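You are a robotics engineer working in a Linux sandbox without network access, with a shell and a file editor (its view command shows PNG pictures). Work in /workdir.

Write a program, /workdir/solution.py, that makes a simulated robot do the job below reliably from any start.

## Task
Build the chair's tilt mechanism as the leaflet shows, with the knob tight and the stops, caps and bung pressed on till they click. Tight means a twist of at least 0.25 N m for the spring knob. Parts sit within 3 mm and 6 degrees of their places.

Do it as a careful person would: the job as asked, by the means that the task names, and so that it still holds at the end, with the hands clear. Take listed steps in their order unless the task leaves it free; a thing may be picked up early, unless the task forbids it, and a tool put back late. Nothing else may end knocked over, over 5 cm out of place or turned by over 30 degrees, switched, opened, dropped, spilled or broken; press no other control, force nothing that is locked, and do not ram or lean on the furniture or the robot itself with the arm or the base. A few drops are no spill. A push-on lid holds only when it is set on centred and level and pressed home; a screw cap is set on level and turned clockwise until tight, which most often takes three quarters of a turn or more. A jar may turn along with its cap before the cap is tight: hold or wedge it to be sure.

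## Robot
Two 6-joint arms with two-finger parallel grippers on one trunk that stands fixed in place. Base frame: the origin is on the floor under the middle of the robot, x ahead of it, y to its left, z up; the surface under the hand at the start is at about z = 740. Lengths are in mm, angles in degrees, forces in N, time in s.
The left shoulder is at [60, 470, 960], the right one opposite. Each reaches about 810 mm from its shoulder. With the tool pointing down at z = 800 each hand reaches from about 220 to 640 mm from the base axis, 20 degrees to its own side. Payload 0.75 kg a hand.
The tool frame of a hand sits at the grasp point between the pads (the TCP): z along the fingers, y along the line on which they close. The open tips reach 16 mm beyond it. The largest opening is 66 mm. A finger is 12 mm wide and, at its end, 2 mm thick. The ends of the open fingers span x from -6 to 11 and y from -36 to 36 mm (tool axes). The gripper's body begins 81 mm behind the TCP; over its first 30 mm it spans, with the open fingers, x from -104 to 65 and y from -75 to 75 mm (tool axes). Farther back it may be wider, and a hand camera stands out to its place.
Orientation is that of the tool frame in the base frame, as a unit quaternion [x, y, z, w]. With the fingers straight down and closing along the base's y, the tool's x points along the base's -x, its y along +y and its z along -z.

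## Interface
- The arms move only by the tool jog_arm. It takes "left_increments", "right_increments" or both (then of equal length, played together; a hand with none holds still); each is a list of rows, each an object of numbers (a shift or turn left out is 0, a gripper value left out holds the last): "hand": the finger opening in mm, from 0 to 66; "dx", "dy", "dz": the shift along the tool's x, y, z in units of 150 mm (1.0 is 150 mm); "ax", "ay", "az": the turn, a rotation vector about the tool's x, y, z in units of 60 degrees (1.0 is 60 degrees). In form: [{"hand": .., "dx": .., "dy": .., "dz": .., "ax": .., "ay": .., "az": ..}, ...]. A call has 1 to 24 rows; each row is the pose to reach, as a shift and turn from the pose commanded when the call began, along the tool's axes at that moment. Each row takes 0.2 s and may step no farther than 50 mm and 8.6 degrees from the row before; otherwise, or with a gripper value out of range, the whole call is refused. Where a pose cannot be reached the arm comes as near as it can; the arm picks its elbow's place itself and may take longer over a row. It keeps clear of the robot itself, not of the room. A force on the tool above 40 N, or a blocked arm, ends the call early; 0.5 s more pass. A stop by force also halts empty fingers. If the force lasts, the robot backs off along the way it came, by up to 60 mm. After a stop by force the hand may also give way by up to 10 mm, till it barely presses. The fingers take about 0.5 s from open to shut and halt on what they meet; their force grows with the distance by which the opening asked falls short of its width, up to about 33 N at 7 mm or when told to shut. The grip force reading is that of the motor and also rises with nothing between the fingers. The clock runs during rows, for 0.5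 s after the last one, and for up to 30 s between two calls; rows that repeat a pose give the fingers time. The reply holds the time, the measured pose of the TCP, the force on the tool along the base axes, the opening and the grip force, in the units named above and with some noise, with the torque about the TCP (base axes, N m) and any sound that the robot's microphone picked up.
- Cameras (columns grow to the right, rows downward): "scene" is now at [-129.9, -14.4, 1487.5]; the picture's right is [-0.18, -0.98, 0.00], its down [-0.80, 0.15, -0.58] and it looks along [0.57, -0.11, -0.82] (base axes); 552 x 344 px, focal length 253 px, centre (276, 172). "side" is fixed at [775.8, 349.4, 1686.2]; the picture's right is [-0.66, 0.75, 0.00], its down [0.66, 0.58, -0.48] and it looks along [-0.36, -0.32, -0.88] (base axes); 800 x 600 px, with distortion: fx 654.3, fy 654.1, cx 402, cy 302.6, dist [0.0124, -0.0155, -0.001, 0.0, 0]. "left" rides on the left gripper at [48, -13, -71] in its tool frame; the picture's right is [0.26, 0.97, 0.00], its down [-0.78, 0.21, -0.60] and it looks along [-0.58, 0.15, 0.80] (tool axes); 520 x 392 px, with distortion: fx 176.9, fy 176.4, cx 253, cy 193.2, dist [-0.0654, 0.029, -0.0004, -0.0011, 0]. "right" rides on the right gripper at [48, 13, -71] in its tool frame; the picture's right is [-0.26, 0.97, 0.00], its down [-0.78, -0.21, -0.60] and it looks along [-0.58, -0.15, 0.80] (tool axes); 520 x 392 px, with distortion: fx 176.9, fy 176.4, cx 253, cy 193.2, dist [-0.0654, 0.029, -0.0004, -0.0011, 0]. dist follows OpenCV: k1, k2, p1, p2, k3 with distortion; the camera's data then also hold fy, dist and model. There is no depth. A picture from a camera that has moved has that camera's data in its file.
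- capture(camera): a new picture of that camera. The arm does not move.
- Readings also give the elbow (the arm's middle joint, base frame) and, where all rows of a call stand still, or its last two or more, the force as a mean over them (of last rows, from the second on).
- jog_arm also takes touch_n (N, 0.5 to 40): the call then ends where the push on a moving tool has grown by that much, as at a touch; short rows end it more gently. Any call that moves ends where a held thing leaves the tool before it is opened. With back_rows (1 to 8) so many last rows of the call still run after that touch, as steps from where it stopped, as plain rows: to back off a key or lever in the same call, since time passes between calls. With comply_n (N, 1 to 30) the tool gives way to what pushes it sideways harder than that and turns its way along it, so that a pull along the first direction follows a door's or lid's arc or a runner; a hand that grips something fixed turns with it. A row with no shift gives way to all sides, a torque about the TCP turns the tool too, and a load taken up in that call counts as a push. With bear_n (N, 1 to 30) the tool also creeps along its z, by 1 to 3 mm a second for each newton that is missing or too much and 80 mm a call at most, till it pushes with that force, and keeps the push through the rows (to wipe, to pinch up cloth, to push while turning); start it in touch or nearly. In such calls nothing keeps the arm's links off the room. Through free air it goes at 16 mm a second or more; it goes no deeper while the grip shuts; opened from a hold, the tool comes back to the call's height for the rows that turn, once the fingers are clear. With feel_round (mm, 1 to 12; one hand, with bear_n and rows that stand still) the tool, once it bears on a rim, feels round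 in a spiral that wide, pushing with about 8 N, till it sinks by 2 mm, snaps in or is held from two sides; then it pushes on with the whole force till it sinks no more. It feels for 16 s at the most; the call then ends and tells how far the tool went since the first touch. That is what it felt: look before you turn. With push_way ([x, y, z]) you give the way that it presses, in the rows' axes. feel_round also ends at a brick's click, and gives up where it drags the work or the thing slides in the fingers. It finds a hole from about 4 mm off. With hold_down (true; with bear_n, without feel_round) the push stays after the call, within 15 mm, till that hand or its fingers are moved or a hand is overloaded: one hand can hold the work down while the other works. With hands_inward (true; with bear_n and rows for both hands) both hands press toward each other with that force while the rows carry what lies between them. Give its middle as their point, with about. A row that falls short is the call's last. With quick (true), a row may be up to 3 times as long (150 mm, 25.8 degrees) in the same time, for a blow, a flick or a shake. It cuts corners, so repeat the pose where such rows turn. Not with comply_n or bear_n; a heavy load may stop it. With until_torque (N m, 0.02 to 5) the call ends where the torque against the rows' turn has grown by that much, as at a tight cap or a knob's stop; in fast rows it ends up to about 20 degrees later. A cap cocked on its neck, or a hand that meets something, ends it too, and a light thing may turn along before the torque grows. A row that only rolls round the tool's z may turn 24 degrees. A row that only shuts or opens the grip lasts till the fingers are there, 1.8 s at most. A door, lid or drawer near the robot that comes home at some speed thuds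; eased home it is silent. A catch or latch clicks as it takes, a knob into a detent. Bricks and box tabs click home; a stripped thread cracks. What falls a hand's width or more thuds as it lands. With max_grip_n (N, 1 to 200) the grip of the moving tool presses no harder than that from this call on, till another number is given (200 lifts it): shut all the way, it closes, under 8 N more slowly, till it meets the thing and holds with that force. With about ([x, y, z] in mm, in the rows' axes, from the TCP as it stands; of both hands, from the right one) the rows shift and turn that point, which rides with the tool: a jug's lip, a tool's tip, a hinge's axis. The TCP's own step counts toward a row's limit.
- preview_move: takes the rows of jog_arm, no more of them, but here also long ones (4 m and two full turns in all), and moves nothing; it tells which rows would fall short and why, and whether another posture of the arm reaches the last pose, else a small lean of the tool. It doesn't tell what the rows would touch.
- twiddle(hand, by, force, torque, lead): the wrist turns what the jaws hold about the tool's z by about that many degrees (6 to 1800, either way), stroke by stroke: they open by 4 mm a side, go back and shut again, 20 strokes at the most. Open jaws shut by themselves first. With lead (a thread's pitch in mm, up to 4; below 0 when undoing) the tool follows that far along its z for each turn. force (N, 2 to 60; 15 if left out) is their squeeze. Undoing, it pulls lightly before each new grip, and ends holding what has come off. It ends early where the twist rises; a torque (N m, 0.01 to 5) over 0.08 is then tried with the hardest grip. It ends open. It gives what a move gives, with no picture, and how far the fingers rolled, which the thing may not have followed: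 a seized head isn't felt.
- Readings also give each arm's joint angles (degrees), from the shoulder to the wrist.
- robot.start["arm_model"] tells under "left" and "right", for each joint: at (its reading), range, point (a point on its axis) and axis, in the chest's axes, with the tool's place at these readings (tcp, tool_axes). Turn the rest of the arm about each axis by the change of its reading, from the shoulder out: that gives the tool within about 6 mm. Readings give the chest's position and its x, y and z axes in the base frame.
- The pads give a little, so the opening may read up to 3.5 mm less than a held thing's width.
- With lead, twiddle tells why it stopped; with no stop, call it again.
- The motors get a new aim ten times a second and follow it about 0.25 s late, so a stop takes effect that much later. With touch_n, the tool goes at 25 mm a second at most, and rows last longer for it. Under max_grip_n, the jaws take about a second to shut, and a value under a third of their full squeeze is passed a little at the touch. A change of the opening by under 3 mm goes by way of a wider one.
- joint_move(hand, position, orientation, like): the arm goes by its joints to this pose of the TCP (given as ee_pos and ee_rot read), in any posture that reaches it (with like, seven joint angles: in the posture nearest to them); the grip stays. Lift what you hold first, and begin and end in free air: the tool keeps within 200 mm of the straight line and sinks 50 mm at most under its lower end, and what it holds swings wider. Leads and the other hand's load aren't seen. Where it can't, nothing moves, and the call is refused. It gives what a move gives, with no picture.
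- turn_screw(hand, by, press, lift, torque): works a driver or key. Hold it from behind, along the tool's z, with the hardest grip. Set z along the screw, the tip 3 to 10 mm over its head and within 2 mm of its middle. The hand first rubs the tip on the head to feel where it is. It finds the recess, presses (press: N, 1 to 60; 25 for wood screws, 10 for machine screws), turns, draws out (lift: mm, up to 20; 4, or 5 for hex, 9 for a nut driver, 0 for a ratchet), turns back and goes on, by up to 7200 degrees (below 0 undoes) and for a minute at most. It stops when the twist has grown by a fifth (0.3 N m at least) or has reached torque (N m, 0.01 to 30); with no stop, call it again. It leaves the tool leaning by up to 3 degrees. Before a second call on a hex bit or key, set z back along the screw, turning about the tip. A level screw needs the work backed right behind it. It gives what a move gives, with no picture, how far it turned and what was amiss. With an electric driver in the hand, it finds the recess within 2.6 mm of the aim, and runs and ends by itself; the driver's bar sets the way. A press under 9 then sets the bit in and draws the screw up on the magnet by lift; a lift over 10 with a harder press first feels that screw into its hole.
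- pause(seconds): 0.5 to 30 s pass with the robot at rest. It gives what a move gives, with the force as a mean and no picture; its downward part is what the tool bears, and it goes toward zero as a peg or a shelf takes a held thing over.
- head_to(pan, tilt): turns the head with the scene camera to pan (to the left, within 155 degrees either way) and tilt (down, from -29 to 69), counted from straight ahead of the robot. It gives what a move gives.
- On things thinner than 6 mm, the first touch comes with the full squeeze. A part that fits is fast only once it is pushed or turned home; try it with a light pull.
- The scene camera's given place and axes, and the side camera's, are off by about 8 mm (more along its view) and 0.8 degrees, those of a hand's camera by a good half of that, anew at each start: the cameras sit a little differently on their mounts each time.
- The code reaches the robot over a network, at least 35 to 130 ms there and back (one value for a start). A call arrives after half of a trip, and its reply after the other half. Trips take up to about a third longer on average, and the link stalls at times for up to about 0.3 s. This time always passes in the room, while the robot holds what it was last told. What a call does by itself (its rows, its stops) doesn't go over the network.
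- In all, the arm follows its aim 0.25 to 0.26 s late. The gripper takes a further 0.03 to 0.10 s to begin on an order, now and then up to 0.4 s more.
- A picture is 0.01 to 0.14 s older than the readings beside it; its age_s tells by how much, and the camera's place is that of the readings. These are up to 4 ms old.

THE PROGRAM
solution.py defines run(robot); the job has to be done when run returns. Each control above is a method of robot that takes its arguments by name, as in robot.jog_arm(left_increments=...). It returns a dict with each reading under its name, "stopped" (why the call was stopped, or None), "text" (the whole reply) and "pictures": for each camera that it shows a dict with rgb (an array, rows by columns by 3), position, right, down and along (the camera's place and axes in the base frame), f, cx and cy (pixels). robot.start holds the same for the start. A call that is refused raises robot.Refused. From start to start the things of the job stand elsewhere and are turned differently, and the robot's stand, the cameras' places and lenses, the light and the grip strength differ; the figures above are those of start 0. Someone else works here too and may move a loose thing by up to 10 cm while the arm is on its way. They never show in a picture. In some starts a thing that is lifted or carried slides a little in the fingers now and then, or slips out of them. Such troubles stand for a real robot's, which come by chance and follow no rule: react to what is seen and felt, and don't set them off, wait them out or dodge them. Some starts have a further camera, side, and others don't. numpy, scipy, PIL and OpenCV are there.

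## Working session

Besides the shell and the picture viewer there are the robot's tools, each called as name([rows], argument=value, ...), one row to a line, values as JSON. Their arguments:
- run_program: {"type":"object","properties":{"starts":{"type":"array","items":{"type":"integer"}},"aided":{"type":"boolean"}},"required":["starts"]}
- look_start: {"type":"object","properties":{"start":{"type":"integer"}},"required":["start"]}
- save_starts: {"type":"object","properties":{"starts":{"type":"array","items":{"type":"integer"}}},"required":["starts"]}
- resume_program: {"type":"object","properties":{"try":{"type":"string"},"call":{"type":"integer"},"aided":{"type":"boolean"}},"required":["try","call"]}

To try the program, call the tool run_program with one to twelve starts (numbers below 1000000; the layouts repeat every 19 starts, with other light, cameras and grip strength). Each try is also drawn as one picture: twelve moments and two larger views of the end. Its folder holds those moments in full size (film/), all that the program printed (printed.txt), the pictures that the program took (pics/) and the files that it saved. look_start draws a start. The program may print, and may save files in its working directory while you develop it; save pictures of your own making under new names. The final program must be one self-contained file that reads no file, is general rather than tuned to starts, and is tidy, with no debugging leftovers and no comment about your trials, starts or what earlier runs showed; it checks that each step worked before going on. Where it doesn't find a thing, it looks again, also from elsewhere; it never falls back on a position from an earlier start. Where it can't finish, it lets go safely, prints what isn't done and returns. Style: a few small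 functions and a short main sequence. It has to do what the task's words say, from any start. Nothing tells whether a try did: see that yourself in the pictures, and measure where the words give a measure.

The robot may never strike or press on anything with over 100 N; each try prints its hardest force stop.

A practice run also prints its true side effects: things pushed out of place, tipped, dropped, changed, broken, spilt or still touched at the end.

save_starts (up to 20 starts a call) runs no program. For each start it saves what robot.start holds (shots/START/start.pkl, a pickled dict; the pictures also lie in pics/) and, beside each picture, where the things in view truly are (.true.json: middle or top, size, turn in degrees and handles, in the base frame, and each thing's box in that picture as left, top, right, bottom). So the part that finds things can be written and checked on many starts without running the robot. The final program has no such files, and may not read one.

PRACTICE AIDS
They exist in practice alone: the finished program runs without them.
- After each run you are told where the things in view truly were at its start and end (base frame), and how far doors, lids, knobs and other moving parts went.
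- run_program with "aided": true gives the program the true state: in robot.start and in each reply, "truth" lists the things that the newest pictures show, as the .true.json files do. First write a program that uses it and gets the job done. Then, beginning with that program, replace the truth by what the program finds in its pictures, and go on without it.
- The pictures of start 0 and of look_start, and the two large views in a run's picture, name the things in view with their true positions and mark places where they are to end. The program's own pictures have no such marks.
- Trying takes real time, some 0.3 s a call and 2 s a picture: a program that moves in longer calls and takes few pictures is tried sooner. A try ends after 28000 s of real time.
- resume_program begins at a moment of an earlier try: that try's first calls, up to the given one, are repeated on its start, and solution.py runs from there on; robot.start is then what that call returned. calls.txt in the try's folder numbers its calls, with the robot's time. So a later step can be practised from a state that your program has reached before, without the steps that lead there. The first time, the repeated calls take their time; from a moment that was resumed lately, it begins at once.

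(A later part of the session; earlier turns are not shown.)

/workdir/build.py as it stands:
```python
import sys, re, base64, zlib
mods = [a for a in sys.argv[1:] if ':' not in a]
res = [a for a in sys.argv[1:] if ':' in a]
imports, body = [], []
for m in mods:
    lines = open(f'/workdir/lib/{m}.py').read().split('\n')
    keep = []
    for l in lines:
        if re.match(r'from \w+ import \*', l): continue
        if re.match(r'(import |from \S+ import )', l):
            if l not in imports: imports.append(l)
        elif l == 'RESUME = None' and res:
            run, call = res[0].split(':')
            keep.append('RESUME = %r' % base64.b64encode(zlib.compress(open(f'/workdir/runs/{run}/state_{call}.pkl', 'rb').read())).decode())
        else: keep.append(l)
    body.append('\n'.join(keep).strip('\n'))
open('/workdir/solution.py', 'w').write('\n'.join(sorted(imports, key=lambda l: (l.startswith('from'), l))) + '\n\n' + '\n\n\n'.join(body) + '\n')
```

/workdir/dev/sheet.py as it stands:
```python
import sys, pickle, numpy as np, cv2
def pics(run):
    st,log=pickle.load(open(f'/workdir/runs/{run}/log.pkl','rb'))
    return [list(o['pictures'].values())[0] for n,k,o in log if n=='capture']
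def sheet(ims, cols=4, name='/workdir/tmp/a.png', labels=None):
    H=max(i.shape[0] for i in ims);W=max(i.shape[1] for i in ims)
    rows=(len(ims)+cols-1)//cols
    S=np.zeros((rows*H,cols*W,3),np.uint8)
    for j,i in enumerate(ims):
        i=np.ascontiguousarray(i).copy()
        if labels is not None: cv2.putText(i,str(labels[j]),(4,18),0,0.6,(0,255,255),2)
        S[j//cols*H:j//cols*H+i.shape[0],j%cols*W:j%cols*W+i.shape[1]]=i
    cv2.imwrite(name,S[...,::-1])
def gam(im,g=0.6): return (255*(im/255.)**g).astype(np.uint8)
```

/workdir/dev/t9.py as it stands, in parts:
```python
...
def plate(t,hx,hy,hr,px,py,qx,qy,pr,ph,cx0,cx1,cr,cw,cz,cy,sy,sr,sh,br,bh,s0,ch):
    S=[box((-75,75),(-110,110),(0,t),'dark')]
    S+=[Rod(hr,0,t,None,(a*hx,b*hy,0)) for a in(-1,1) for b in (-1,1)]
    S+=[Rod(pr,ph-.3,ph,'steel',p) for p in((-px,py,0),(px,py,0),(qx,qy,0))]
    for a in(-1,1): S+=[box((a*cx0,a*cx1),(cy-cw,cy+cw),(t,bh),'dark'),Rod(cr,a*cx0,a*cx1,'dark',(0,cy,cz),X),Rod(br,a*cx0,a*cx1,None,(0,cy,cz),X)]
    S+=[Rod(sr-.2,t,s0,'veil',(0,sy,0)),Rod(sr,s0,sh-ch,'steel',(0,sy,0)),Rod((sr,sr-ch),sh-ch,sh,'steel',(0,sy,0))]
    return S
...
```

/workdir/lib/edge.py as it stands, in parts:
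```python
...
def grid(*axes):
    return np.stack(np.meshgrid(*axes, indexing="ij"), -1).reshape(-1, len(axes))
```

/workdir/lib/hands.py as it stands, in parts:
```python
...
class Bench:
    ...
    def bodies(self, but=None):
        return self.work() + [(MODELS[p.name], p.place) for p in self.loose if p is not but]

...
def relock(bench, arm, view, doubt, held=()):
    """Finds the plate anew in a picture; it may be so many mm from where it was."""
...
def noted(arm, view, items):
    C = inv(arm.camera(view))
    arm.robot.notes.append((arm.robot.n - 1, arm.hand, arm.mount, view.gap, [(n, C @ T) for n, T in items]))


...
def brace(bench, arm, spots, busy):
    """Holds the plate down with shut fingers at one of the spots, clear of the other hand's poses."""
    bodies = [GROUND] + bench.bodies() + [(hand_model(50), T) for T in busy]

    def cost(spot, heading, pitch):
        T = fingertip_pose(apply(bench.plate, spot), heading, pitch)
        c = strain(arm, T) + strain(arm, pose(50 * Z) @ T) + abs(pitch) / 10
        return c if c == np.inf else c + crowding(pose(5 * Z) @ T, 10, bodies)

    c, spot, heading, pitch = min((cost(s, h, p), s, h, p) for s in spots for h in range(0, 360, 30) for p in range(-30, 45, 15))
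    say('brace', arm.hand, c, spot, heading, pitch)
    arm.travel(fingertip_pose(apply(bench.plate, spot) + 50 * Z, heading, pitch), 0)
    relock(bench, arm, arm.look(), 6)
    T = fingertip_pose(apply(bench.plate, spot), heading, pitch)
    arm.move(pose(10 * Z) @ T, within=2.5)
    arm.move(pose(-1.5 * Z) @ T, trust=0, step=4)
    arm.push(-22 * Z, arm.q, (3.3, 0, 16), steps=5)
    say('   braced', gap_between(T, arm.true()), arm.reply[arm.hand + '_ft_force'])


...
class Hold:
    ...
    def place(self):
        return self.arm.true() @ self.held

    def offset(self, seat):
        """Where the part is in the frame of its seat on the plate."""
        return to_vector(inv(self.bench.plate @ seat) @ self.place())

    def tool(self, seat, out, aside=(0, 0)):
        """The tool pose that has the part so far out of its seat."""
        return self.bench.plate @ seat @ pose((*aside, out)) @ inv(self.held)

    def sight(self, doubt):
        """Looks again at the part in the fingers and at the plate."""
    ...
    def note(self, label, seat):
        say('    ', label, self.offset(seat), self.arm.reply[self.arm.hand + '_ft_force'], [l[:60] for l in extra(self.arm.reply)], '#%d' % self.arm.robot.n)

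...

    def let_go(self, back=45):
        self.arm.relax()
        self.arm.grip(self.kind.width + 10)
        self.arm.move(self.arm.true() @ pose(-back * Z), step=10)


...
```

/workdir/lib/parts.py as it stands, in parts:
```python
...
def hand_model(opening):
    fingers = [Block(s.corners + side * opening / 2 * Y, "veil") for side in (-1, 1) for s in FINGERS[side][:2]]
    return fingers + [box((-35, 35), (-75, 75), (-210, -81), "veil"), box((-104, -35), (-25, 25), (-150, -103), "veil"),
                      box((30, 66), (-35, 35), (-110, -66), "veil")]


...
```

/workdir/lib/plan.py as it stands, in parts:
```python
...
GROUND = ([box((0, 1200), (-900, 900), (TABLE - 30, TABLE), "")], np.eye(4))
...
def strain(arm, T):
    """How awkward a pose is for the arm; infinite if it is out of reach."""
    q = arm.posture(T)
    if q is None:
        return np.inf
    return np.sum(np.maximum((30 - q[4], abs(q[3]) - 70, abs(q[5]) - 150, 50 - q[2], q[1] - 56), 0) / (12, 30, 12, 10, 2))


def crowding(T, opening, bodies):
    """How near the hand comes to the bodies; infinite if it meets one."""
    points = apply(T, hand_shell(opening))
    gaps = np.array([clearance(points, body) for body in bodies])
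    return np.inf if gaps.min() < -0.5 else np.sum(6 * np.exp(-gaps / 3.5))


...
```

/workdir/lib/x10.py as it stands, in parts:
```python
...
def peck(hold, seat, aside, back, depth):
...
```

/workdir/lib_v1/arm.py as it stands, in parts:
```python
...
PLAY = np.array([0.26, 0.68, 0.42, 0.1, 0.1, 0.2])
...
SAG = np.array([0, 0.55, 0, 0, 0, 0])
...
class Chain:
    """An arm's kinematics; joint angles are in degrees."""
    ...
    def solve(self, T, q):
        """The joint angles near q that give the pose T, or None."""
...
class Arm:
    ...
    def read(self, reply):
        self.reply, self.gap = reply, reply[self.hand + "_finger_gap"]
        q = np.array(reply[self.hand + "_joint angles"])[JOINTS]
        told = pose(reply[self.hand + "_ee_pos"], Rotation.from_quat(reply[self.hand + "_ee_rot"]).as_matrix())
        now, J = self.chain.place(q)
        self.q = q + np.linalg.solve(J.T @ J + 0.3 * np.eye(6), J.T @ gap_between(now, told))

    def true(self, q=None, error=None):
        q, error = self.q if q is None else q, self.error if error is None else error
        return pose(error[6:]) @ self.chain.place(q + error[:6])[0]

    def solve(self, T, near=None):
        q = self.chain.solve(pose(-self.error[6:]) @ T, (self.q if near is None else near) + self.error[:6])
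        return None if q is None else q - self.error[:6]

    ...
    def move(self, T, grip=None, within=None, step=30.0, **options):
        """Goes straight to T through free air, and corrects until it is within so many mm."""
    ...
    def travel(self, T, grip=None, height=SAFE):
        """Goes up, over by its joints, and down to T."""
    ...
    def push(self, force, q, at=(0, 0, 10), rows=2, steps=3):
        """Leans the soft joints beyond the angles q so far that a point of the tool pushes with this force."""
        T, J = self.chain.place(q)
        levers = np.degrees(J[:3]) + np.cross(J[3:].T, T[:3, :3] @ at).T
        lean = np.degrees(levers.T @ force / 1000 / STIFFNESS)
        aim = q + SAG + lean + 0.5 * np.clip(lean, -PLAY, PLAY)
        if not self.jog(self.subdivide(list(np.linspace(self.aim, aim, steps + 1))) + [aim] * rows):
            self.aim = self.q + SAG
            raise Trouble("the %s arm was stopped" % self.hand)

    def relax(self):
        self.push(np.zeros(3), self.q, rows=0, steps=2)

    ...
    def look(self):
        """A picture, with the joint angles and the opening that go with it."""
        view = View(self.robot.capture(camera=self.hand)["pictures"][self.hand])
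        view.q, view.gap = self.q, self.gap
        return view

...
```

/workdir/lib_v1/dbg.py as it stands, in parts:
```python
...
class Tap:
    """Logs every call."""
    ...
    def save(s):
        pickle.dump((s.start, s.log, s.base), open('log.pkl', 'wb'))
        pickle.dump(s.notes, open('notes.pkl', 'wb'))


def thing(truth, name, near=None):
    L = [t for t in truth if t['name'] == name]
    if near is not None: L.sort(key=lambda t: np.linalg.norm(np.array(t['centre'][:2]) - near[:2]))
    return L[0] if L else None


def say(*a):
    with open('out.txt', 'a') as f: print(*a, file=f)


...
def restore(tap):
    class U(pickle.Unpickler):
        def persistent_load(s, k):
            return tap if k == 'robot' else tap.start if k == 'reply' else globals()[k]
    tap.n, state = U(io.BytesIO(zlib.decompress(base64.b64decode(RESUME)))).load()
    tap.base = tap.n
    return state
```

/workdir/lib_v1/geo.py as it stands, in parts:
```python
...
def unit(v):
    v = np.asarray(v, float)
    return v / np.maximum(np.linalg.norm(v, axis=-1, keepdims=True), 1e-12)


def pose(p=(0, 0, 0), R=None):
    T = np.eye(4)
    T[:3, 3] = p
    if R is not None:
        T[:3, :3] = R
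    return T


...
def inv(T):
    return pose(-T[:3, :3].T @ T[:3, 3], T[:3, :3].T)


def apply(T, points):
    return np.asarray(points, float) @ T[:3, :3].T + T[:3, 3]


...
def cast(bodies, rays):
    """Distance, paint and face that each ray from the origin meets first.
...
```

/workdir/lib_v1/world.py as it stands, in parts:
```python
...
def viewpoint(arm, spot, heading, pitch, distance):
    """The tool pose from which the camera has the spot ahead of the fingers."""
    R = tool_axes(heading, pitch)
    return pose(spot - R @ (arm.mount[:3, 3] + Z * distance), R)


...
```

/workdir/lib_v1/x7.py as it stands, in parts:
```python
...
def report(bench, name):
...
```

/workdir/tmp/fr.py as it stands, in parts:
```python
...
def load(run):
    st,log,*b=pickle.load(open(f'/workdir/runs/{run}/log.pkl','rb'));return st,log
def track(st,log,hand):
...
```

resume_program(try="016_start15", call=233, aided=true)

```text
start 15: the program ran to its end; ended at 415 s after 50 calls; force stops 0; side effects: tilt bush0 is still touched; picture: runs/023_start15/film.png
truly, at the start (base frame, mm): cheek plate middle [410.0, -15.0, 786.0], turned -90.0 degrees; socket rocker middle [549.0, 329.0, 785.0], turned -1.0 degrees; pivot bush middle [379.0, 311.0, 776.0], turned 89.0 degrees; pivot bush middle [345.0, -263.0, 776.0], turned 90.0 degrees; pivot pin middle [270.0, -333.0, 776.0], turned -25.0 degrees; paddle lever middle [304.0, 334.0, 776.0], turned -53.0 degrees; spring seat middle [420.0, -260.0, 766.0], turned -90.0 degrees; tension spring middle [585.0, -368.0, 762.0], turned 125.0 degrees; thrust washer middle [420.0, -402.0, 764.0], turned -90.0 degrees; tilt stop middle [341.0, 334.0, 758.0], turned -4.0 degrees; tilt stop middle [429.0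, 98.0, 746.0], turned 40.0 degrees; tilt stop middle [361.0, 174.0, 746.0], turned -120.0 degrees; pin cap middle [381.0, 394.0, 776.0], turned 7.0 degrees; lever cap middle [345.0, -349.0, 776.0], turned 63.0 degrees; spring knob middle [312.0, -188.0, 756.0], turned -89.0 degrees; socket bung middle [497.0, -452.0, 752.0], turned 45.0 degrees
truly, at the end (base frame, mm): cheek plate middle [386.0, -41.0, 786.0], turned -82.0 degrees; socket rocker middle [394.0, -40.0, 781.0], turned -82.0 degrees; pivot bush middle [369.0, 16.0, 768.0], turned -25.0 degrees; pivot bush middle [345.0, -263.0, 776.0], turned 90.0 degrees; pivot pin middle [270.0, -333.0, 776.0], turned -25.0 degrees; paddle lever middle [304.0, 335.0, 776.0], turned -43.0 degrees; spring seat middle [420.0, -260.0, 766.0], turned -90.0 degrees; tension spring middle [585.0, -368.0, 762.0], turned 125.0 degrees; thrust washer middle [420.0, -402.0, 764.0], turned -90.0 degrees; tilt stop middle [477.0, -41.0, 750.0], turned 128.0 degrees; tilt stop middle [312.0, -32.0, 750.0], turned 23.0 degrees; pin cap middle [381.0, 393.0, 776.0], turned -91.0 degrees; lever cap middle [345.0, -349.0, 776.0], turned 63.0 degrees; spring knob middle [312.0, -188.0, 756.0], turned -89.0 degrees; socket bung middle [497.0, -452.0, 752.0], turned 45.0 degrees; spring board middle [390.0, -330.0, 757.0], turned -90.0 degrees
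```

```bash
cd /workdir; cut -c1-200 runs/023_start15/out.txt
```

```text
   refine bush [ 3.18 -0.61  0.22 -0.01  0.   -0.94] (85, 97) [0.16]
grasp bush off [-0.38  0.13  0.85  0.04 -0.18 -0.02]
   gap 22.3 22.3 []
   plate [-0.72 -0.88 -0.06  0.37  0.34  0.14] (138, 159) [0.19 0.25 0.27 0.16 0.27 0.06]
   refine bush [-0.09  0.33 -0.47 -0.07  0.09  0.13] (55, 57) [0.14]
   plate [-0.13  0.25 -0.37 -0.12  0.39 -0.1 ] (121, 143) [0.21 0.47 0.3  0.29 0.29 0.08]
   refine bush [-0.    0.24 -0.6  -0.03  0.14  0.06] (55, 57) [0.25]
     offered [ 0.87 -0.09 16.63 -0.13  0.09  0.02] [-5.2, 6.3, 2.2] [] #251
CHECKPOINT 251 offered
   peck [0. 0.] cmd [0. 0.] at [-0.36  1.68 13.34  0.41  0.05  0.24] [-7.6, 11.7, 6.2] []
   peck [0. 0.] cmd [ 0.18 -0.84] at [ 0.29  1.46 13.29  0.34  0.16  0.27] [-7.4, 11.8, 5.8] []
   peck [ 0.   -0.25] cmd [ 0.04 -1.82] at [ 0.32 -0.46 12.49  0.32 -0.16  0.28] [-5.9, 7.3, 3.6] []
   peck [-1.  0.] cmd [-1.12 -1.47] at [-1.09  0.04 13.26  0.1   0.29  0.18] [-9.1, 12.3, 6.1] []
   peck [1.5 0. ] cmd [ 1.42 -1.49] at [ 0.64 -0.07 12.56  0.17  0.04  0.2 ] [-5.0, 6.9, 1.6] []
   peck [2. 0.] cmd [ 2.35 -1.45] at [ 1.75  0.29 13.53  0.23  0.34  0.12] [-7.5, 10.8, 3.4] []
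   peck [-2.25  0.  ] cmd [-1.77 -1.59] at [-1.47  0.22 13.29  0.29  0.15  0.05] [-9.7, 14.0, 7.7] []
   peck [-1. -1.] cmd [-0.91 -2.7 ] at [-0.7  -0.41 12.59  0.27  0.17  0.19] [-7.0, 11.1, 6.4] []
   peck [-2.5  -0.25] cmd [-2.56 -2.25] at [-2.38  0.51 13.56  0.42  0.12  0.12] [-7.3, 11.2, 6.4] []
   peck [ 2.   -0.75] cmd [ 1.88 -3.13] at [ 0.85 -0.76 12.74  0.58  0.1   0.31] [-5.2, 6.9, 2.6] []
   peck [ 2.5 -0.5] cmd [ 2.95 -2.88] at [ 1.12 -0.76 13.03  0.36  0.24  0.1 ] [-5.3, 7.9, 1.0] []
   peck [ 2.75 -0.25] cmd [ 3.89 -2.49] at [ 2.12  1.78 13.54  0.6   0.25  0.2 ] [-7.0, 11.5, 4.4] []
   peck [ 2.75 -0.25] cmd [ 4.21 -3.51] at [ 2.94 -0.7  12.21  0.6   0.02  0.18] [-6.0, 6.6, 2.3] []
   peck [-2. -1.] cmd [-0.64 -4.03] at [-1.17 -1.71 13.54  0.31  0.43  0.04] [-8.2, 11.9, 6.3] []
   peck [-2.5  -0.75] cmd [-1.56 -3.43] at [-2.52 -1.57 13.26  0.09  0.09  0.22] [-5.9, 10.6, 3.6] []
   peck [-0.25  0.75] cmd [ 0.71 -1.52] at [ 0.42  0.5  13.29  0.25  0.07  0.23] [-8.8, 13.0, 7.7] []
   peck [-2.75 -0.5 ] cmd [-2.13 -2.64] at [-2.89  0.11 13.14  0.33  0.32  0.26] [-6.7, 10.8, 4.4] []
   peck [2.75 0.5 ] cmd [ 3.44 -1.95] at [ 2.47 -0.15 12.22  0.3  -0.09  0.03] [-4.4, 7.5, 3.0] []
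   peck [-1.25  1.25] cmd [-0.42 -0.87] at [-0.57  1.84 13.46  0.47 -0.03  0.01] [-6.0, 9.3, 3.4] []
   peck [-2.   -0.75] cmd [-1.51 -3.17] at [-1.57  0.05 13.42  0.35  0.1   0.12] [-7.2, 11.1, 4.6] []
   peck [3.25 0.75] cmd [ 3.53 -2.07] at [ 2.56 -0.46 12.16  0.08  0.16  0.38] [-6.0, 7.8, 1.1] []
   peck [ 0.  -1.5] cmd [ 0.62 -3.71] at [ 1.38 -1.52 12.6   0.22  0.13 -0.01] [-6.2, 9.6, 4.2] []
   peck [3.25 0.75] cmd [ 3.18 -1.45] at [ 3.17  1.62 13.53  0.64  0.22  0.11] [-6.5, 8.8, 2.9] []
   peck [-1.5   1.25] cmd [-1.53 -1.39] at [-0.97  0.45 13.52  0.26  0.24  0.25] [-8.3, 10.6, 4.8] []
   peck [-0.25 -1.5 ] cmd [-0.55 -3.73] at [-1.02 -2.81 13.46  0.14  0.02  0.01] [-6.9, 10.7, 4.6] []
   peck [-0.25 -1.5 ] cmd [-0.16 -3.08] at [-0.48 -0.33 13.21  0.19  0.31  0.22] [-7.1, 12.5, 5.6] []
   peck [1.5 1. ] cmd [ 1.7  -1.17] at [ 1.68  0.09 12.62  0.21  0.06  0.08] [-7.5, 9.8, 4.2] []
   peck [-2.25 -0.75] cmd [-2.13 -2.46] at [-3.44 -0.89 13.39  0.3   0.35  0.34] [-7.7, 13.2, 5.6] []
   peck [ 0.  -1.5] cmd [ 0.71 -3.14] at [ 0.07 -1.58 13.5   0.38 -0.12  0.02] [-5.3, 7.3, 2.2] []
   peck [3.75 0.25] cmd [ 4.43 -1.35] at [ 3.71  0.95 13.61  0.3   0.34  0.35] [-6.8, 9.8, 5.7] []
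   plate [ 0.1  -0.12 -0.18 -0.    0.35  0.13] (115, 139) [0.21 0.53 0.33 0.31 0.31 0.08]
   refine bush [-0.53 -0.02 -0.18 -0.02  0.03  0.03] (53, 57) [0.16]
TRUE bush [-58.81  -8.9   28.  ] 57.0 90 [756.0, 780.0] plate [386.0, -41.0, 786.0] -82.0
TRUE bush [214.13 -71.5   36.  ] 172.0 91 [764.0, 788.0] plate [386.0, -41.0, 786.0] -82.0
```

```bash
cd /workdir; python - <<'E'
s=open('/workdir/lib/arm.py').read()
s=s.replace("aim = q + SAG + lean + 0.5 * np.clip(lean, -PLAY, PLAY)","aim = q + SAG + lean + 0.7 * np.clip(q + lean - self.q, -PLAY, PLAY)")
open('/workdir/lib/arm.py','w').write(s)
s=open('/workdir/lib/hands.py').read()
s=s.replace("arm.push(-22 * Z, arm.q","arm.push(-14 * Z, arm.q")
s=s.replace('''    def let_go(''','''    def urge(self, seat, out, aside, force):
        """Aims at a depth and adds a push along the way in."""
        q = self.arm.solve(self.tool(seat, out, aside))
        self.arm.push(-force * (self.bench.plate @ seat)[:3, 2], q, apply(self.held, self.kind.spot), 1, 2)
        self.note('urge %.1f %d' % (out, force), seat)
        return self.offset(seat)

    def let_go(''')
open('/workdir/lib/hands.py','w').write(s)
E
cat > lib/x11.py <<'E'
from x10 import *


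def run(robot):
    robot = Tap(robot)
    try:
        S = restore(robot)
        bench, hold, seat = S['bench'], S['hold'], S['seat']
        brace(bench, bench.arms[1], [(62, 25, 4), (62, 40, 4)], [hold.tool(seat, 0)])
        hold.sight(3)
        for aside in ((-1.5, 0), (1.5, 1.5), (1.5, -1.5)):
            at = peck(hold, seat, aside, 16, 13)
            hold.note('peck', seat)
            at = hold.urge(seat, at[2] - 1, at[:2], 5)
            if at[2] < 11: break
        for f in (3, 3, 5, 5, 7, 7, 9, 9, 11, 11, 13, 15, 17):
            at = hold.urge(seat, at[2] - 1, at[:2], f)
            if 'snap' in hold.arm.reply['text']: break
        hold.arm.relax()
        hold.sight(3)
        hold.note('seen', seat)
        report(bench, 'bush')
        q = hold.arm.q
        for f in (-2, -4, -6, -8):
            hold.arm.push(-f * (bench.plate @ seat)[:3, 2], q)
            hold.note('pull %d' % f, seat)
    finally:
        robot.save()
E
python build.py geo edge parts arm world plan dbg aid hands x7 x9 x10 x11 023_start15:251
```

```text
(no output)
```

resume_program(try="023_start15", call=251, aided=true)

```text
start 15: the program ran to its end; ended at 400 s after 34 calls; force stops 0; side effects: tilt base is still touched; tilt bush0 is still touched; picture: runs/024_start15/film.png
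truly, at the start (base frame, mm): cheek plate middle [410.0, -15.0, 786.0], turned -90.0 degrees; socket rocker middle [549.0, 329.0, 785.0], turned -1.0 degrees; pivot bush middle [379.0, 311.0, 776.0], turned 89.0 degrees; pivot bush middle [345.0, -263.0, 776.0], turned 90.0 degrees; pivot pin middle [270.0, -333.0, 776.0], turned -25.0 degrees; paddle lever middle [304.0, 334.0, 776.0], turned -53.0 degrees; spring seat middle [420.0, -260.0, 766.0], turned -90.0 degrees; tension spring middle [585.0, -368.0, 762.0], turned 125.0 degrees; thrust washer middle [420.0, -402.0, 764.0], turned -90.0 degrees; tilt stop middle [341.0, 334.0, 758.0], turned -4.0 degrees; tilt stop middle [429.0, 98.0, 746.0], turned 40.0 degrees; tilt stop middle [361.0, 174.0, 746.0], turned -120.0 degrees; pin cap middle [381.0, 394.0, 776.0], turned 7.0 degrees; lever cap middle [345.0, -349.0, 776.0], turned 63.0 degrees; spring knob middle [312.0, -188.0, 756.0], turned -89.0 degrees; socket bung middle [497.0, -452.0, 752.0], turned 45.0 degrees
truly, at the end (base frame, mm): cheek plate middle [380.0, -57.0, 786.0], turned -75.0 degrees; socket rocker middle [387.0, -55.0, 781.0], turned -75.0 degrees; pivot bush middle [365.0, 8.0, 769.0], turned -76.0 degrees; pivot bush middle [345.0, -263.0, 776.0], turned 90.0 degrees; pivot pin middle [270.0, -333.0, 776.0], turned -25.0 degrees; paddle lever middle [304.0, 335.0, 776.0], turned -43.0 degrees; spring seat middle [420.0, -260.0, 766.0], turned -90.0 degrees; tension spring middle [585.0, -368.0, 762.0], turned 125.0 degrees; thrust washer middle [420.0, -402.0, 764.0], turned -90.0 degrees; tilt stop middle [470.0, -45.0, 750.0], turned 136.0 degrees; tilt stop middle [305.0, -58.0, 750.0], turned 30.0 degrees; pin cap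 middle [381.0, 393.0, 776.0], turned -91.0 degrees; lever cap middle [345.0, -349.0, 776.0], turned 63.0 degrees; spring knob middle [312.0, -188.0, 756.0], turned -89.0 degrees; socket bung middle [497.0, -452.0, 752.0], turned 45.0 degrees; spring board middle [390.0, -330.0, 757.0], turned -90.0 degrees
```

```bash
cd /workdir; cut -c1-200 runs/024_start15/out.txt
```

```text
brace right 2.186978590963877 (62, 40, 4) 150 0
   plate [ 0.68 -0.18  0.34  0.19 -0.18 -0.18] (81, 92) [0.34 0.27 0.74 0.38 0.26 0.17]
   braced [ 0.09 -2.01  0.11 -0.05  0.16 -0.05] [5.4, 6.5, 14.4]
   plate [-1.39 -1.84 -0.7  -0.1   0.4   0.13] (112, 136) [0.2  0.42 0.33 0.25 0.31 0.09]
   refine bush [-0.01  0.2  -0.68 -0.02  0.16  0.03] (55, 57) [0.33]
     peck [-1.36  2.08 13.39  0.33 -0.01  0.24] [-5.4, 6.8, 2.1] [] #261
     urge 12.4 5 [-0.38  1.5  11.84  0.31 -0.18  0.33] [-4.0, 8.8, -0.2] [] #262
     peck [ 1.26  1.31 13.96  0.2  -0.16 -0.01] [-5.0, 6.3, 2.0] [] #263
     urge 13.0 5 [ 2.03  0.9  12.27  0.31 -0.21 -0.01] [-2.8, 8.1, -3.6] [] #264
     peck [ 1.13  0.53 13.05  0.36 -0.08  0.16] [-5.0, 5.7, 2.9] [] #265
     urge 12.1 5 [ 1.88  0.95 12.17  0.22 -0.16  0.05] [-5.0, 9.7, -1.0] [] #266
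     urge 11.2 3 [ 2.03  0.77 12.37  0.18  0.05  0.31] [-5.1, 7.8, -2.7] [] #267
     urge 11.4 3 [ 2.02  0.87 12.36  0.18  0.06  0.33] [-1.8, 6.1, -1.8] [] #268
     urge 11.4 5 [ 1.86  0.97 12.3   0.12  0.08  0.08] [-1.7, 8.0, -6.0] [] #269
     urge 11.3 5 [ 1.89  0.79 12.05  0.17 -0.09  0.28] [-0.9, 6.1, -2.3] [] #270
     urge 11.0 7 [ 1.71  0.79 11.93  0.42 -0.08  0.34] [-2.4, 9.3, -2.8] [] #271
     urge 10.9 7 [ 1.71  0.77 11.93  0.34 -0.04  0.24] [-4.6, 11.1, -3.3] [] #272
     urge 10.9 9 [ 1.61  0.74 11.83  0.49 -0.    0.28] [-5.2, 13.5, -2.4] [] #273
     urge 10.8 9 [ 1.46  0.68 11.76  0.4   0.05  0.32] [-5.9, 14.2, -3.2] [] #274
     urge 10.8 11 [ 2.17 -2.34  8.72  0.05 -0.29  0.08] [-4.3, 10.9, -6.0] [] #275
     urge 7.7 11 [ 2.07 -2.42  8.62  0.28 -0.23  0.11] [-3.8, 14.5, -5.2] [] #276
     urge 7.6 13 [ 2.45 -4.77  6.17  0.52 -0.02  0.18] [-5.7, 15.0, -7.2] [] #277
     urge 5.2 15 [ 3.75 -8.14  2.4   0.32 -0.33  0.11] [-4.0, 15.2, -4.6] [] #278
     urge 1.4 17 [  6.97 -13.54  -3.72   0.2   -0.67   0.23] [-6.9, 17.1, -4.7] [] #279
   plate [ 1.81  3.64 -0.31  0.13 -0.02 -0.58] (10, 102) [0.37 0.78 0.61 0.45 0.34 0.38]
   refine bush [ 0.41 -0.19  0.6   0.03  0.08 -0.05] (18, 38) [-0.13]
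     seen [  5.78 -16.25  -3.43   1.27  -0.01   0.52] [-2.9, 4.0, -0.7] [] #281
TRUE bush [-57.15  -8.5   34.  ] -3.0 76 [759.0, 788.0] plate [380.0, -57.0, 786.0] -75.0
TRUE bush [189.92 -87.12  36.  ] 165.0 91 [764.0, 788.0] plate [380.0, -57.0, 786.0] -75.0
     pull -2 [  5.51 -13.16  -1.53   1.61   0.11   0.64] [-3.4, 1.9, 1.0] [] #282
     pull -4 [  4.1  -10.29   1.61   1.74   0.29   0.6 ] [1.6, -2.2, 0.4] [] #283
     pull -6 [ 2.02 -8.73  4.91  1.82  0.63  0.61] [0.8, -1.3, 0.0] [] #284
     pull -8 [ 1.08 -6.88  7.74  1.84  0.97  0.87] [0.1, 1.3, 1.7] [] #285
```

```bash
cd /workdir; cat > lib/x11.py <<'E'
from x10 import *


def side_view(bench, arm, spot, bodies):
    best = (np.inf,)
    for h in range(0, 360, 10):
        for p in range(-45, 0, 5):
            for d in (150, 180, 220):
                T = viewpoint(arm, spot, h, p, d)
                for up in (0, 15, 30):
                    V = pose(up * Z) @ T
                    c = strain(arm, V)
                    if c == np.inf: continue
                    eye = (V @ arm.mount)[:3, 3]
                    rays = unit(spot + grid((-6, 6), (-4, 4), (-6, 8)) - eye)
                    depth = cast([(s, pose(-eye) @ B) for s, B in bodies], rays)[0]
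                    hidden = (depth < np.linalg.norm(spot - eye) - 15).mean()
                    c += 20 * hidden + 10 * abs(rays[0, 2]) + d / 50
                    if c < best[0]:
                        c += crowding(V, 66, bodies + [GROUND]) * 3
                        if c < best[0]: best = (c, V, h, p, d, hidden)
    say('side view', best[0], best[2:], best[1][:3, 3])
    return best[1]


def run(robot):
    robot = Tap(robot)
    try:
        S = restore(robot)
        bench, hold, seat = S['bench'], S['hold'], S['seat']
        for x in (-2, -1.3, -0.6, 0, 0.6, 1.3, 2):
            hold.arm.move(hold.tool(seat, 17, (x, 0)), trust=0.3)
            hold.arm.look()
            t = thing(robot.seen, 'pivot bush', bench.plate[:3, 3])
            say(hold.offset(seat), 'est', apply(hold.place(), (0, 0, 11)), 'true', t['centre'], t['foot_top_z'], t['tilt'], 'plate z', apply(bench.plate, (-45, -10, 0)))
        hold.arm.move(hold.tool(seat, 16), within=0.7)
        hold.note('at', seat)
        right = bench.arms[1]
        right.travel(side_view(bench, right, apply(bench.plate, (-52, -10, 30)), bench.bodies() + [(hand_model(22), hold.arm.true())]), 66)
        view = right.look()
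        rel = inv(bench.plate) @ hold.place()
        relock(bench, right, view, 3)
        noted(right, view, [('bush', bench.plate @ rel), ('plate', bench.plate)] + [(p.name, bench.plate @ p.place) for p in bench.fitted])
    finally:
        robot.save()
E
python build.py geo edge parts arm world plan dbg aid hands x7 x9 x10 x11 023_start15:251
```

```text
(no output)
```

resume_program(try="023_start15", call=251, aided=true)

```text
start 15: the program ran to its end; ended at 379 s after 18 calls; force stops 0; side effects: tilt bush0 is still touched; picture: runs/025_start15/film.png
truly, at the start (base frame, mm): cheek plate middle [410.0, -15.0, 786.0], turned -90.0 degrees; socket rocker middle [549.0, 329.0, 785.0], turned -1.0 degrees; pivot bush middle [379.0, 311.0, 776.0], turned 89.0 degrees; pivot bush middle [345.0, -263.0, 776.0], turned 90.0 degrees; pivot pin middle [270.0, -333.0, 776.0], turned -25.0 degrees; paddle lever middle [304.0, 334.0, 776.0], turned -53.0 degrees; spring seat middle [420.0, -260.0, 766.0], turned -90.0 degrees; tension spring middle [585.0, -368.0, 762.0], turned 125.0 degrees; thrust washer middle [420.0, -402.0, 764.0], turned -90.0 degrees; tilt stop middle [341.0, 334.0, 758.0], turned -4.0 degrees; tilt stop middle [429.0, 98.0, 746.0], turned 40.0 degrees; tilt stop middle [361.0, 174.0, 746.0], turned -120.0 degrees; pin cap middle [381.0, 394.0, 776.0], turned 7.0 degrees; lever cap middle [345.0, -349.0, 776.0], turned 63.0 degrees; spring knob middle [312.0, -188.0, 756.0], turned -89.0 degrees; socket bung middle [497.0, -452.0, 752.0], turned 45.0 degrees
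truly, at the end (base frame, mm): cheek plate middle [386.0, -41.0, 786.0], turned -82.0 degrees; socket rocker middle [394.0, -40.0, 781.0], turned -82.0 degrees; pivot bush middle [370.0, 14.0, 770.0], turned 60.0 degrees; pivot bush middle [345.0, -263.0, 776.0], turned 90.0 degrees; pivot pin middle [270.0, -333.0, 776.0], turned -25.0 degrees; paddle lever middle [304.0, 335.0, 776.0], turned -43.0 degrees; spring seat middle [420.0, -260.0, 766.0], turned -90.0 degrees; tension spring middle [585.0, -368.0, 762.0], turned 125.0 degrees; thrust washer middle [420.0, -402.0, 764.0], turned -90.0 degrees; tilt stop middle [477.0, -41.0, 750.0], turned 128.0 degrees; tilt stop middle [312.0, -32.0, 750.0], turned 23.0 degrees; pin cap middle [381.0, 393.0, 776.0], turned -91.0 degrees; lever cap middle [345.0, -349.0, 776.0], turned 63.0 degrees; spring knob middle [312.0, -188.0, 756.0], turned -89.0 degrees; socket bung middle [497.0, -452.0, 752.0], turned 45.0 degrees; lever board middle [424.0, 332.0, 757.0], turned -91.0 degrees
```

```bash
cd /workdir; cut -c1-200 runs/025_start15/out.txt; python show.py 025_start15
```

```text
[-0.2   1.37 15.43  0.54 -0.46 -0.05] est [373.03  15.83 769.74] true [371.0, 15.0, 769.0] [757.0, 781.0] 91 plate z [373.35   3.44 739.96]
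[-2.83 -0.57 17.53 -0.03  0.15  0.23] est [370.91  17.68 767.26] true [368.0, 17.0, 767.0] [755.0, 779.0] 91 plate z [373.35   3.44 739.96]
[-1.81  0.84 17.74  0.16 -0.09  0.22] est [372.25  18.06 768.23] true [370.0, 18.0, 768.0] [756.0, 780.0] 91 plate z [373.35   3.44 739.96]
[-2.39  0.69 18.97  0.25  0.43  0.11] est [371.92  19.27 767.75] true [369.0, 19.0, 768.0] [756.0, 780.0] 90 plate z [373.35   3.44 739.96]
[ 0.77  0.14 16.06 -0.1  -0.38  0.02] est [371.86  16.3  770.74] true [369.0, 16.0, 771.0] [759.0, 783.0] 91 plate z [373.35   3.44 739.96]
[ 2.05  0.19 16.27 -0.12 -0.33 -0.  ] est [371.89  16.51 772.03] true [369.0, 16.0, 772.0] [760.0, 784.0] 91 plate z [373.35   3.44 739.96]
[ 2.4   0.26 16.04 -0.11 -0.38 -0.06] est [372.    16.29 772.37] true [370.0, 16.0, 772.0] [760.0, 784.0] 91 plate z [373.35   3.44 739.96]
     at [ 0.1   0.19 16.41  0.23 -0.05  0.3 ] [-3.5, 5.1, 2.7] [] #267
side view 12.049320817903437 (190, -45, 220, np.float64(0.0)) [305.35  -9.97 908.22]
   plate [ 1.51  1.22 -0.14  0.17 -0.09 -0.22] (141, 199) [0.25 1.3  0.79 0.3  0.29 0.17]
[(252, 'l'), (254, 'l'), (256, 'l'), (258, 'l'), (260, 'l'), (262, 'l'), (264, 'l'), (268, 'r*')]
```

```bash
cd /workdir; python show.py 025_start15 268 4 20,220,130,430; cp tmp/a.png tmp/b.png; python show.py 024_start15 259,280 6 80,200,200,330
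```

```text
(no output)
```

View /workdir/tmp/b.png

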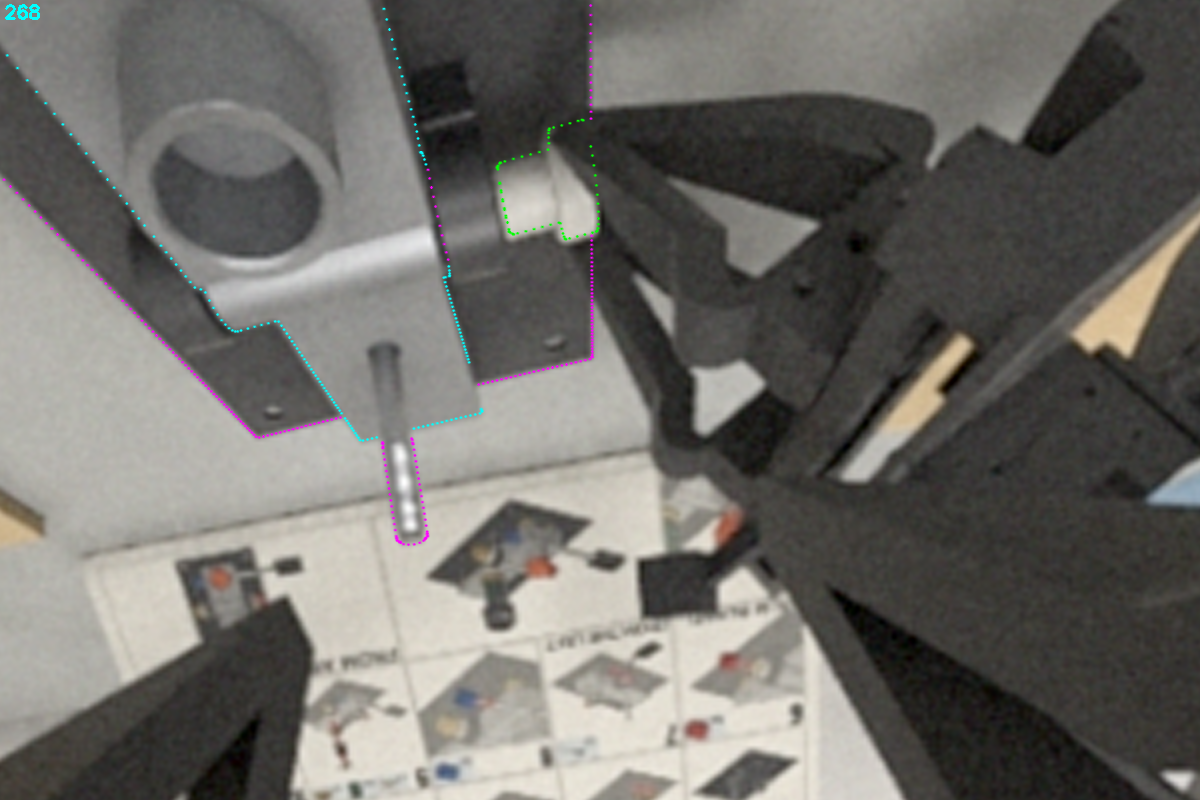

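View /workdir/tmp/a.png

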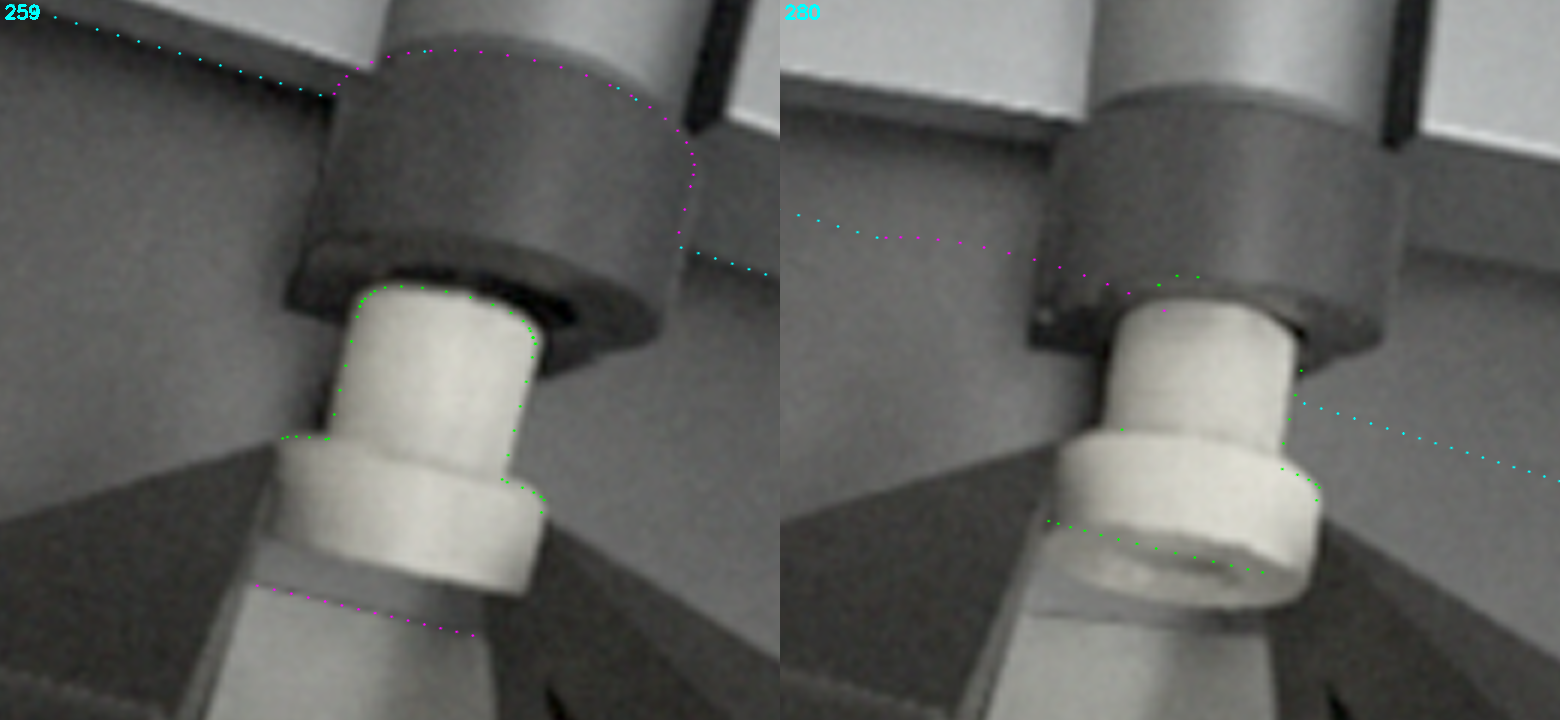

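```bash
cd /workdir; cat > tmp/fr2.py <<'E'
from fr import *
st,log=load('023_start15')
R=track(st,log,'left')
for i,seg,q0,q,qs,f,p in R[14:46]:
    print(i+234,'lead',(qs[-1]-q),'dq',q-q0,'lastcmd',(qs[-1]-qs[-5]) if len(qs)>5 else '')
s0=pickle.load(open('/workdir/shots/15/start.pkl','rb'));c=Chain(s0,'left');print(c.place(R[20][3])[1][:3],R[20][3])
print(log[20][2]['text'])
E
cd tmp; python fr2.py | cut -c1-200
```

```text
251 lead [-0.03  2.04 -0.51  0.15 -0.7   0.45] dq [-0.05  0.48 -1.14 -0.73  1.23  1.05] lastcmd 
252 lead [ 0.86  2.26 -1.11 -0.43 -0.55  0.9 ] dq [ 0.09  0.63 -0.96 -0.41  0.13  1.11] lastcmd [ 0.49  0.7  -1.45 -1.07  0.47  1.52]
253 lead [ 0.93  2.23 -0.88 -0.07 -0.85  0.62] dq [ 0.02 -0.06 -0.1  -0.35  0.23  0.33] lastcmd [ 0.41  0.7  -1.45 -1.07  0.47  1.52]
254 lead [ 0.85  2.26 -1.07 -0.84 -0.56  1.29] dq [ 0.18 -0.09  0.35  0.83 -0.42 -0.67] lastcmd [ 0.41  0.7  -1.45 -1.07  0.47  1.52]
255 lead [ 0.84  2.25 -0.87  0.24 -0.93  0.51] dq [-0.02  0.18 -0.27 -0.93  0.29  0.59] lastcmd [ 0.41  0.7  -1.45 -1.08  0.47  1.53]
256 lead [ 0.83  2.1  -0.91 -0.46 -0.64  1.11] dq [ 0.01 -0.17  0.06  0.35 -0.03 -0.2 ] lastcmd [ 0.41  0.7  -1.45 -1.06  0.41  1.51]
257 lead [ 0.82  2.22 -0.93  0.3  -0.77  0.39] dq [-0.   -0.23  0.01 -0.9   0.22  0.86] lastcmd [ 0.41  0.7  -1.45 -1.05  0.47  1.5 ]
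258 lead [ 0.82  2.35 -1.07  0.05 -0.58  0.59] dq [ 0.02  0.38  0.15  0.84 -0.61 -0.85] lastcmd [ 0.41  0.7  -1.45 -1.09  0.47  1.54]
259 lead [ 0.87  2.18 -0.73  0.11 -0.87  0.48] dq [ 0.06 -0.03 -0.15 -0.13  0.24  0.28] lastcmd [ 0.41  0.7  -1.44 -1.09  0.47  1.53]
260 lead [ 0.93  2.3  -1.02 -0.07 -0.62  0.65] dq [-0.12  0.12  0.21  0.39 -0.36 -0.45] lastcmd [ 0.41  0.7  -1.45 -1.1   0.47  1.55]
261 lead [ 0.87  2.06 -0.85 -0.23 -0.61  0.52] dq [ 0.16 -0.39 -0.01 -0.43  0.33  0.87] lastcmd [ 0.41  0.7  -1.44 -1.07  0.47  1.51]
262 lead [ 0.81  2.02 -0.88  0.03 -0.51  0.56] dq [ 0.03 -0.07 -0.   -0.42  0.04  0.12] lastcmd [ 0.41  0.7  -1.44 -1.06  0.47  1.5 ]
263 lead [ 1.05  1.92 -0.67  0.1  -0.69  0.41] dq [-0.27  0.   -0.27 -0.22  0.31  0.29] lastcmd [ 0.41  0.7  -1.44 -1.05  0.41  1.5 ]
264 lead [ 0.84  1.98 -0.78 -0.28 -0.44  0.59] dq [ 0.31 -0.17  0.27  0.38 -0.33 -0.1 ] lastcmd [ 0.41  0.7  -1.44 -1.05  0.47  1.5 ]
265 lead [ 0.82  2.22 -0.85  0.69 -0.76 -0.01] dq [ 0.08  0.33  0.14 -0.26 -0.22 -0.16] lastcmd [ 0.41  0.7  -1.44 -1.09  0.47  1.54]
266 lead [ 0.93  2.11 -0.95 -0.48 -0.74  1.29] dq [-0.18  0.27 -0.01  1.28 -0.04 -1.47] lastcmd [ 0.41  0.7  -1.44 -1.1   0.47  1.54]
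267 lead [ 0.92  2.21 -0.98 -0.38 -0.72  1.02] dq [-0.19 -0.24 -0.26 -0.51  0.41  0.58] lastcmd [ 0.49  0.7  -1.45 -1.07  0.41  1.52]
268 lead [ 0.93  2.06 -0.66  0.31 -0.95  0.29] dq [ 0.11  0.42 -0.15 -0.23 -0.17  0.31] lastcmd [ 0.41  0.7  -1.44 -1.1   0.47  1.54]
269 lead [ 0.79  2.09 -1.   -0.61 -0.3   1.2 ] dq [ 0.07 -0.68  0.25  0.09 -0.03 -0.04] lastcmd [ 0.41  0.7  -1.45 -1.05  0.41  1.5 ]
270 lead [ 0.91  2.29 -1.18 -0.43 -0.31  1.  ] dq [-0.23  0.37 -0.    0.31 -0.25 -0.44] lastcmd [ 0.42  0.7  -1.45 -1.07  0.47  1.52]
271 lead [ 0.99  2.2  -0.9  -0.12 -0.69  0.79] dq [ 0.16  0.05  0.08 -0.05  0.03  0.1 ] lastcmd [ 0.41  0.7  -1.44 -1.09  0.47  1.54]
272 lead [ 0.87  1.94 -0.56 -0.25 -1.05  0.89] dq [ 0.   -0.29 -0.49 -0.63  0.97  0.66] lastcmd [ 0.41  0.7  -1.45 -1.05  0.41  1.5 ]
273 lead [ 0.81  2.3  -0.86  0.2  -0.69  0.5 ] dq [ 0.24 -0.12  0.55  0.04 -0.84 -0.02] lastcmd [ 0.41  0.7  -1.44 -1.08  0.47  1.53]
274 lead [ 0.89  2.27 -0.95  0.29 -0.58  0.09] dq [-0.31 -0.12 -0.27 -0.56  0.4   0.75] lastcmd [ 0.49  0.71 -1.45 -1.05  0.41  1.5 ]
275 lead [ 0.89  2.34 -0.94  0.15 -0.93  0.46] dq [-0.    0.53 -0.04  0.81 -0.11 -1.11] lastcmd [ 0.41  0.7  -1.45 -1.08  0.47  1.53]
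276 lead [ 0.79  2.34 -1.32 -0.53 -0.34  1.3 ] dq [ 0.34 -0.3   0.76  0.65 -0.75 -0.62] lastcmd [ 0.41  0.7  -1.44 -1.09  0.47  1.54]
277 lead [ 0.96  2.11 -0.65  0.29 -1.04  0.45] dq [-0.24  0.23 -0.77 -0.91  0.81  0.9 ] lastcmd [ 0.48  0.7  -1.45 -1.08  0.44  1.53]
278 lead [ 0.76  2.25 -1.01 -0.22 -0.56  0.84] dq [-0.01 -0.23  0.06  0.16 -0.09 -0.15] lastcmd [ 0.41  0.7  -1.45 -1.06  0.41  1.51]
279 lead [ 0.85  2.09 -0.84  0.16 -0.89  0.38] dq [ 0.05  0.55  0.01  0.23 -0.19 -0.11] lastcmd [ 0.41  0.7  -1.44 -1.09  0.47  1.54]
280 lead [ 0.83  2.32 -1.4  -0.83 -0.12  1.43] dq [ 0.08 -0.65  0.69  0.62 -0.56 -0.58] lastcmd [ 0.41  0.7  -1.44 -1.08  0.41  1.52]
281 lead [ 0.94  2.12 -0.75  0.18 -1.04  0.41] dq [-0.3  -0.13 -0.93 -1.61  1.48  1.55] lastcmd [ 0.49  0.71 -1.45 -1.04  0.41  1.49]
282 lead [-0.13  0.56  0.61  0.67 -1.02 -0.88] dq [-0.13 -0.09  1.21  1.7  -1.07 -1.89] lastcmd 
[[-7.49 -2.13 -4.5  -0.46 -3.36 -0.  ]
 [-5.54  2.26  4.78 -1.45  0.75 -0.  ]
 [-0.   -9.26 -5.19  0.81 -0.56  0.  ]] [ 46.76  38.33  94.21  39.57  29.57 116.35]
time_s: 361.4
left_ee_pos: [377.0, 39.5, 780.4]
left_ee_rot: [0.748, -0.61, 0.178, 0.19]
left_ft_force: [-5.9, 7.3, 3.6]
left_ft_torque: [-0.06, -0.11, -0.03]
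left_finger_gap: 22.3
left_grasp_force: 32.8
left_joint angles: [46.8, 38.6, 0.0, 94.3, 41.1, 29.1, 115.1]
left_elbow: [219.8, 299.9, 1157.0]
right_ee_pos: [357.8, -401.2, 958.7]
right_ee_rot: [0.493, 0.87, 0.015, 0.016]
right_ft_force: [-0.2, 0.1, 0.7]
right_ft_torque: [0.03, 0.0, -0.02]
right_finger_gap: 35.9
right_grasp_force: 0.0
right_joint angles: [13.0, -8.2, 0.0, 119.1, 0.0, 66.5, 72.0]
right_elbow: [76.1, -466.0, 1265.1]
left joints allow a turn about the tool's z of: [290.0, -60.0]
chest position: [-0.1, 0.0, 959.9]
chest axes: [[1.0, 0.0, 0.0], [0.0, 1.0, 0.0], [0.0, 0.0, 1.0]]
head pan, tilt: [5.6, 63.3]
```

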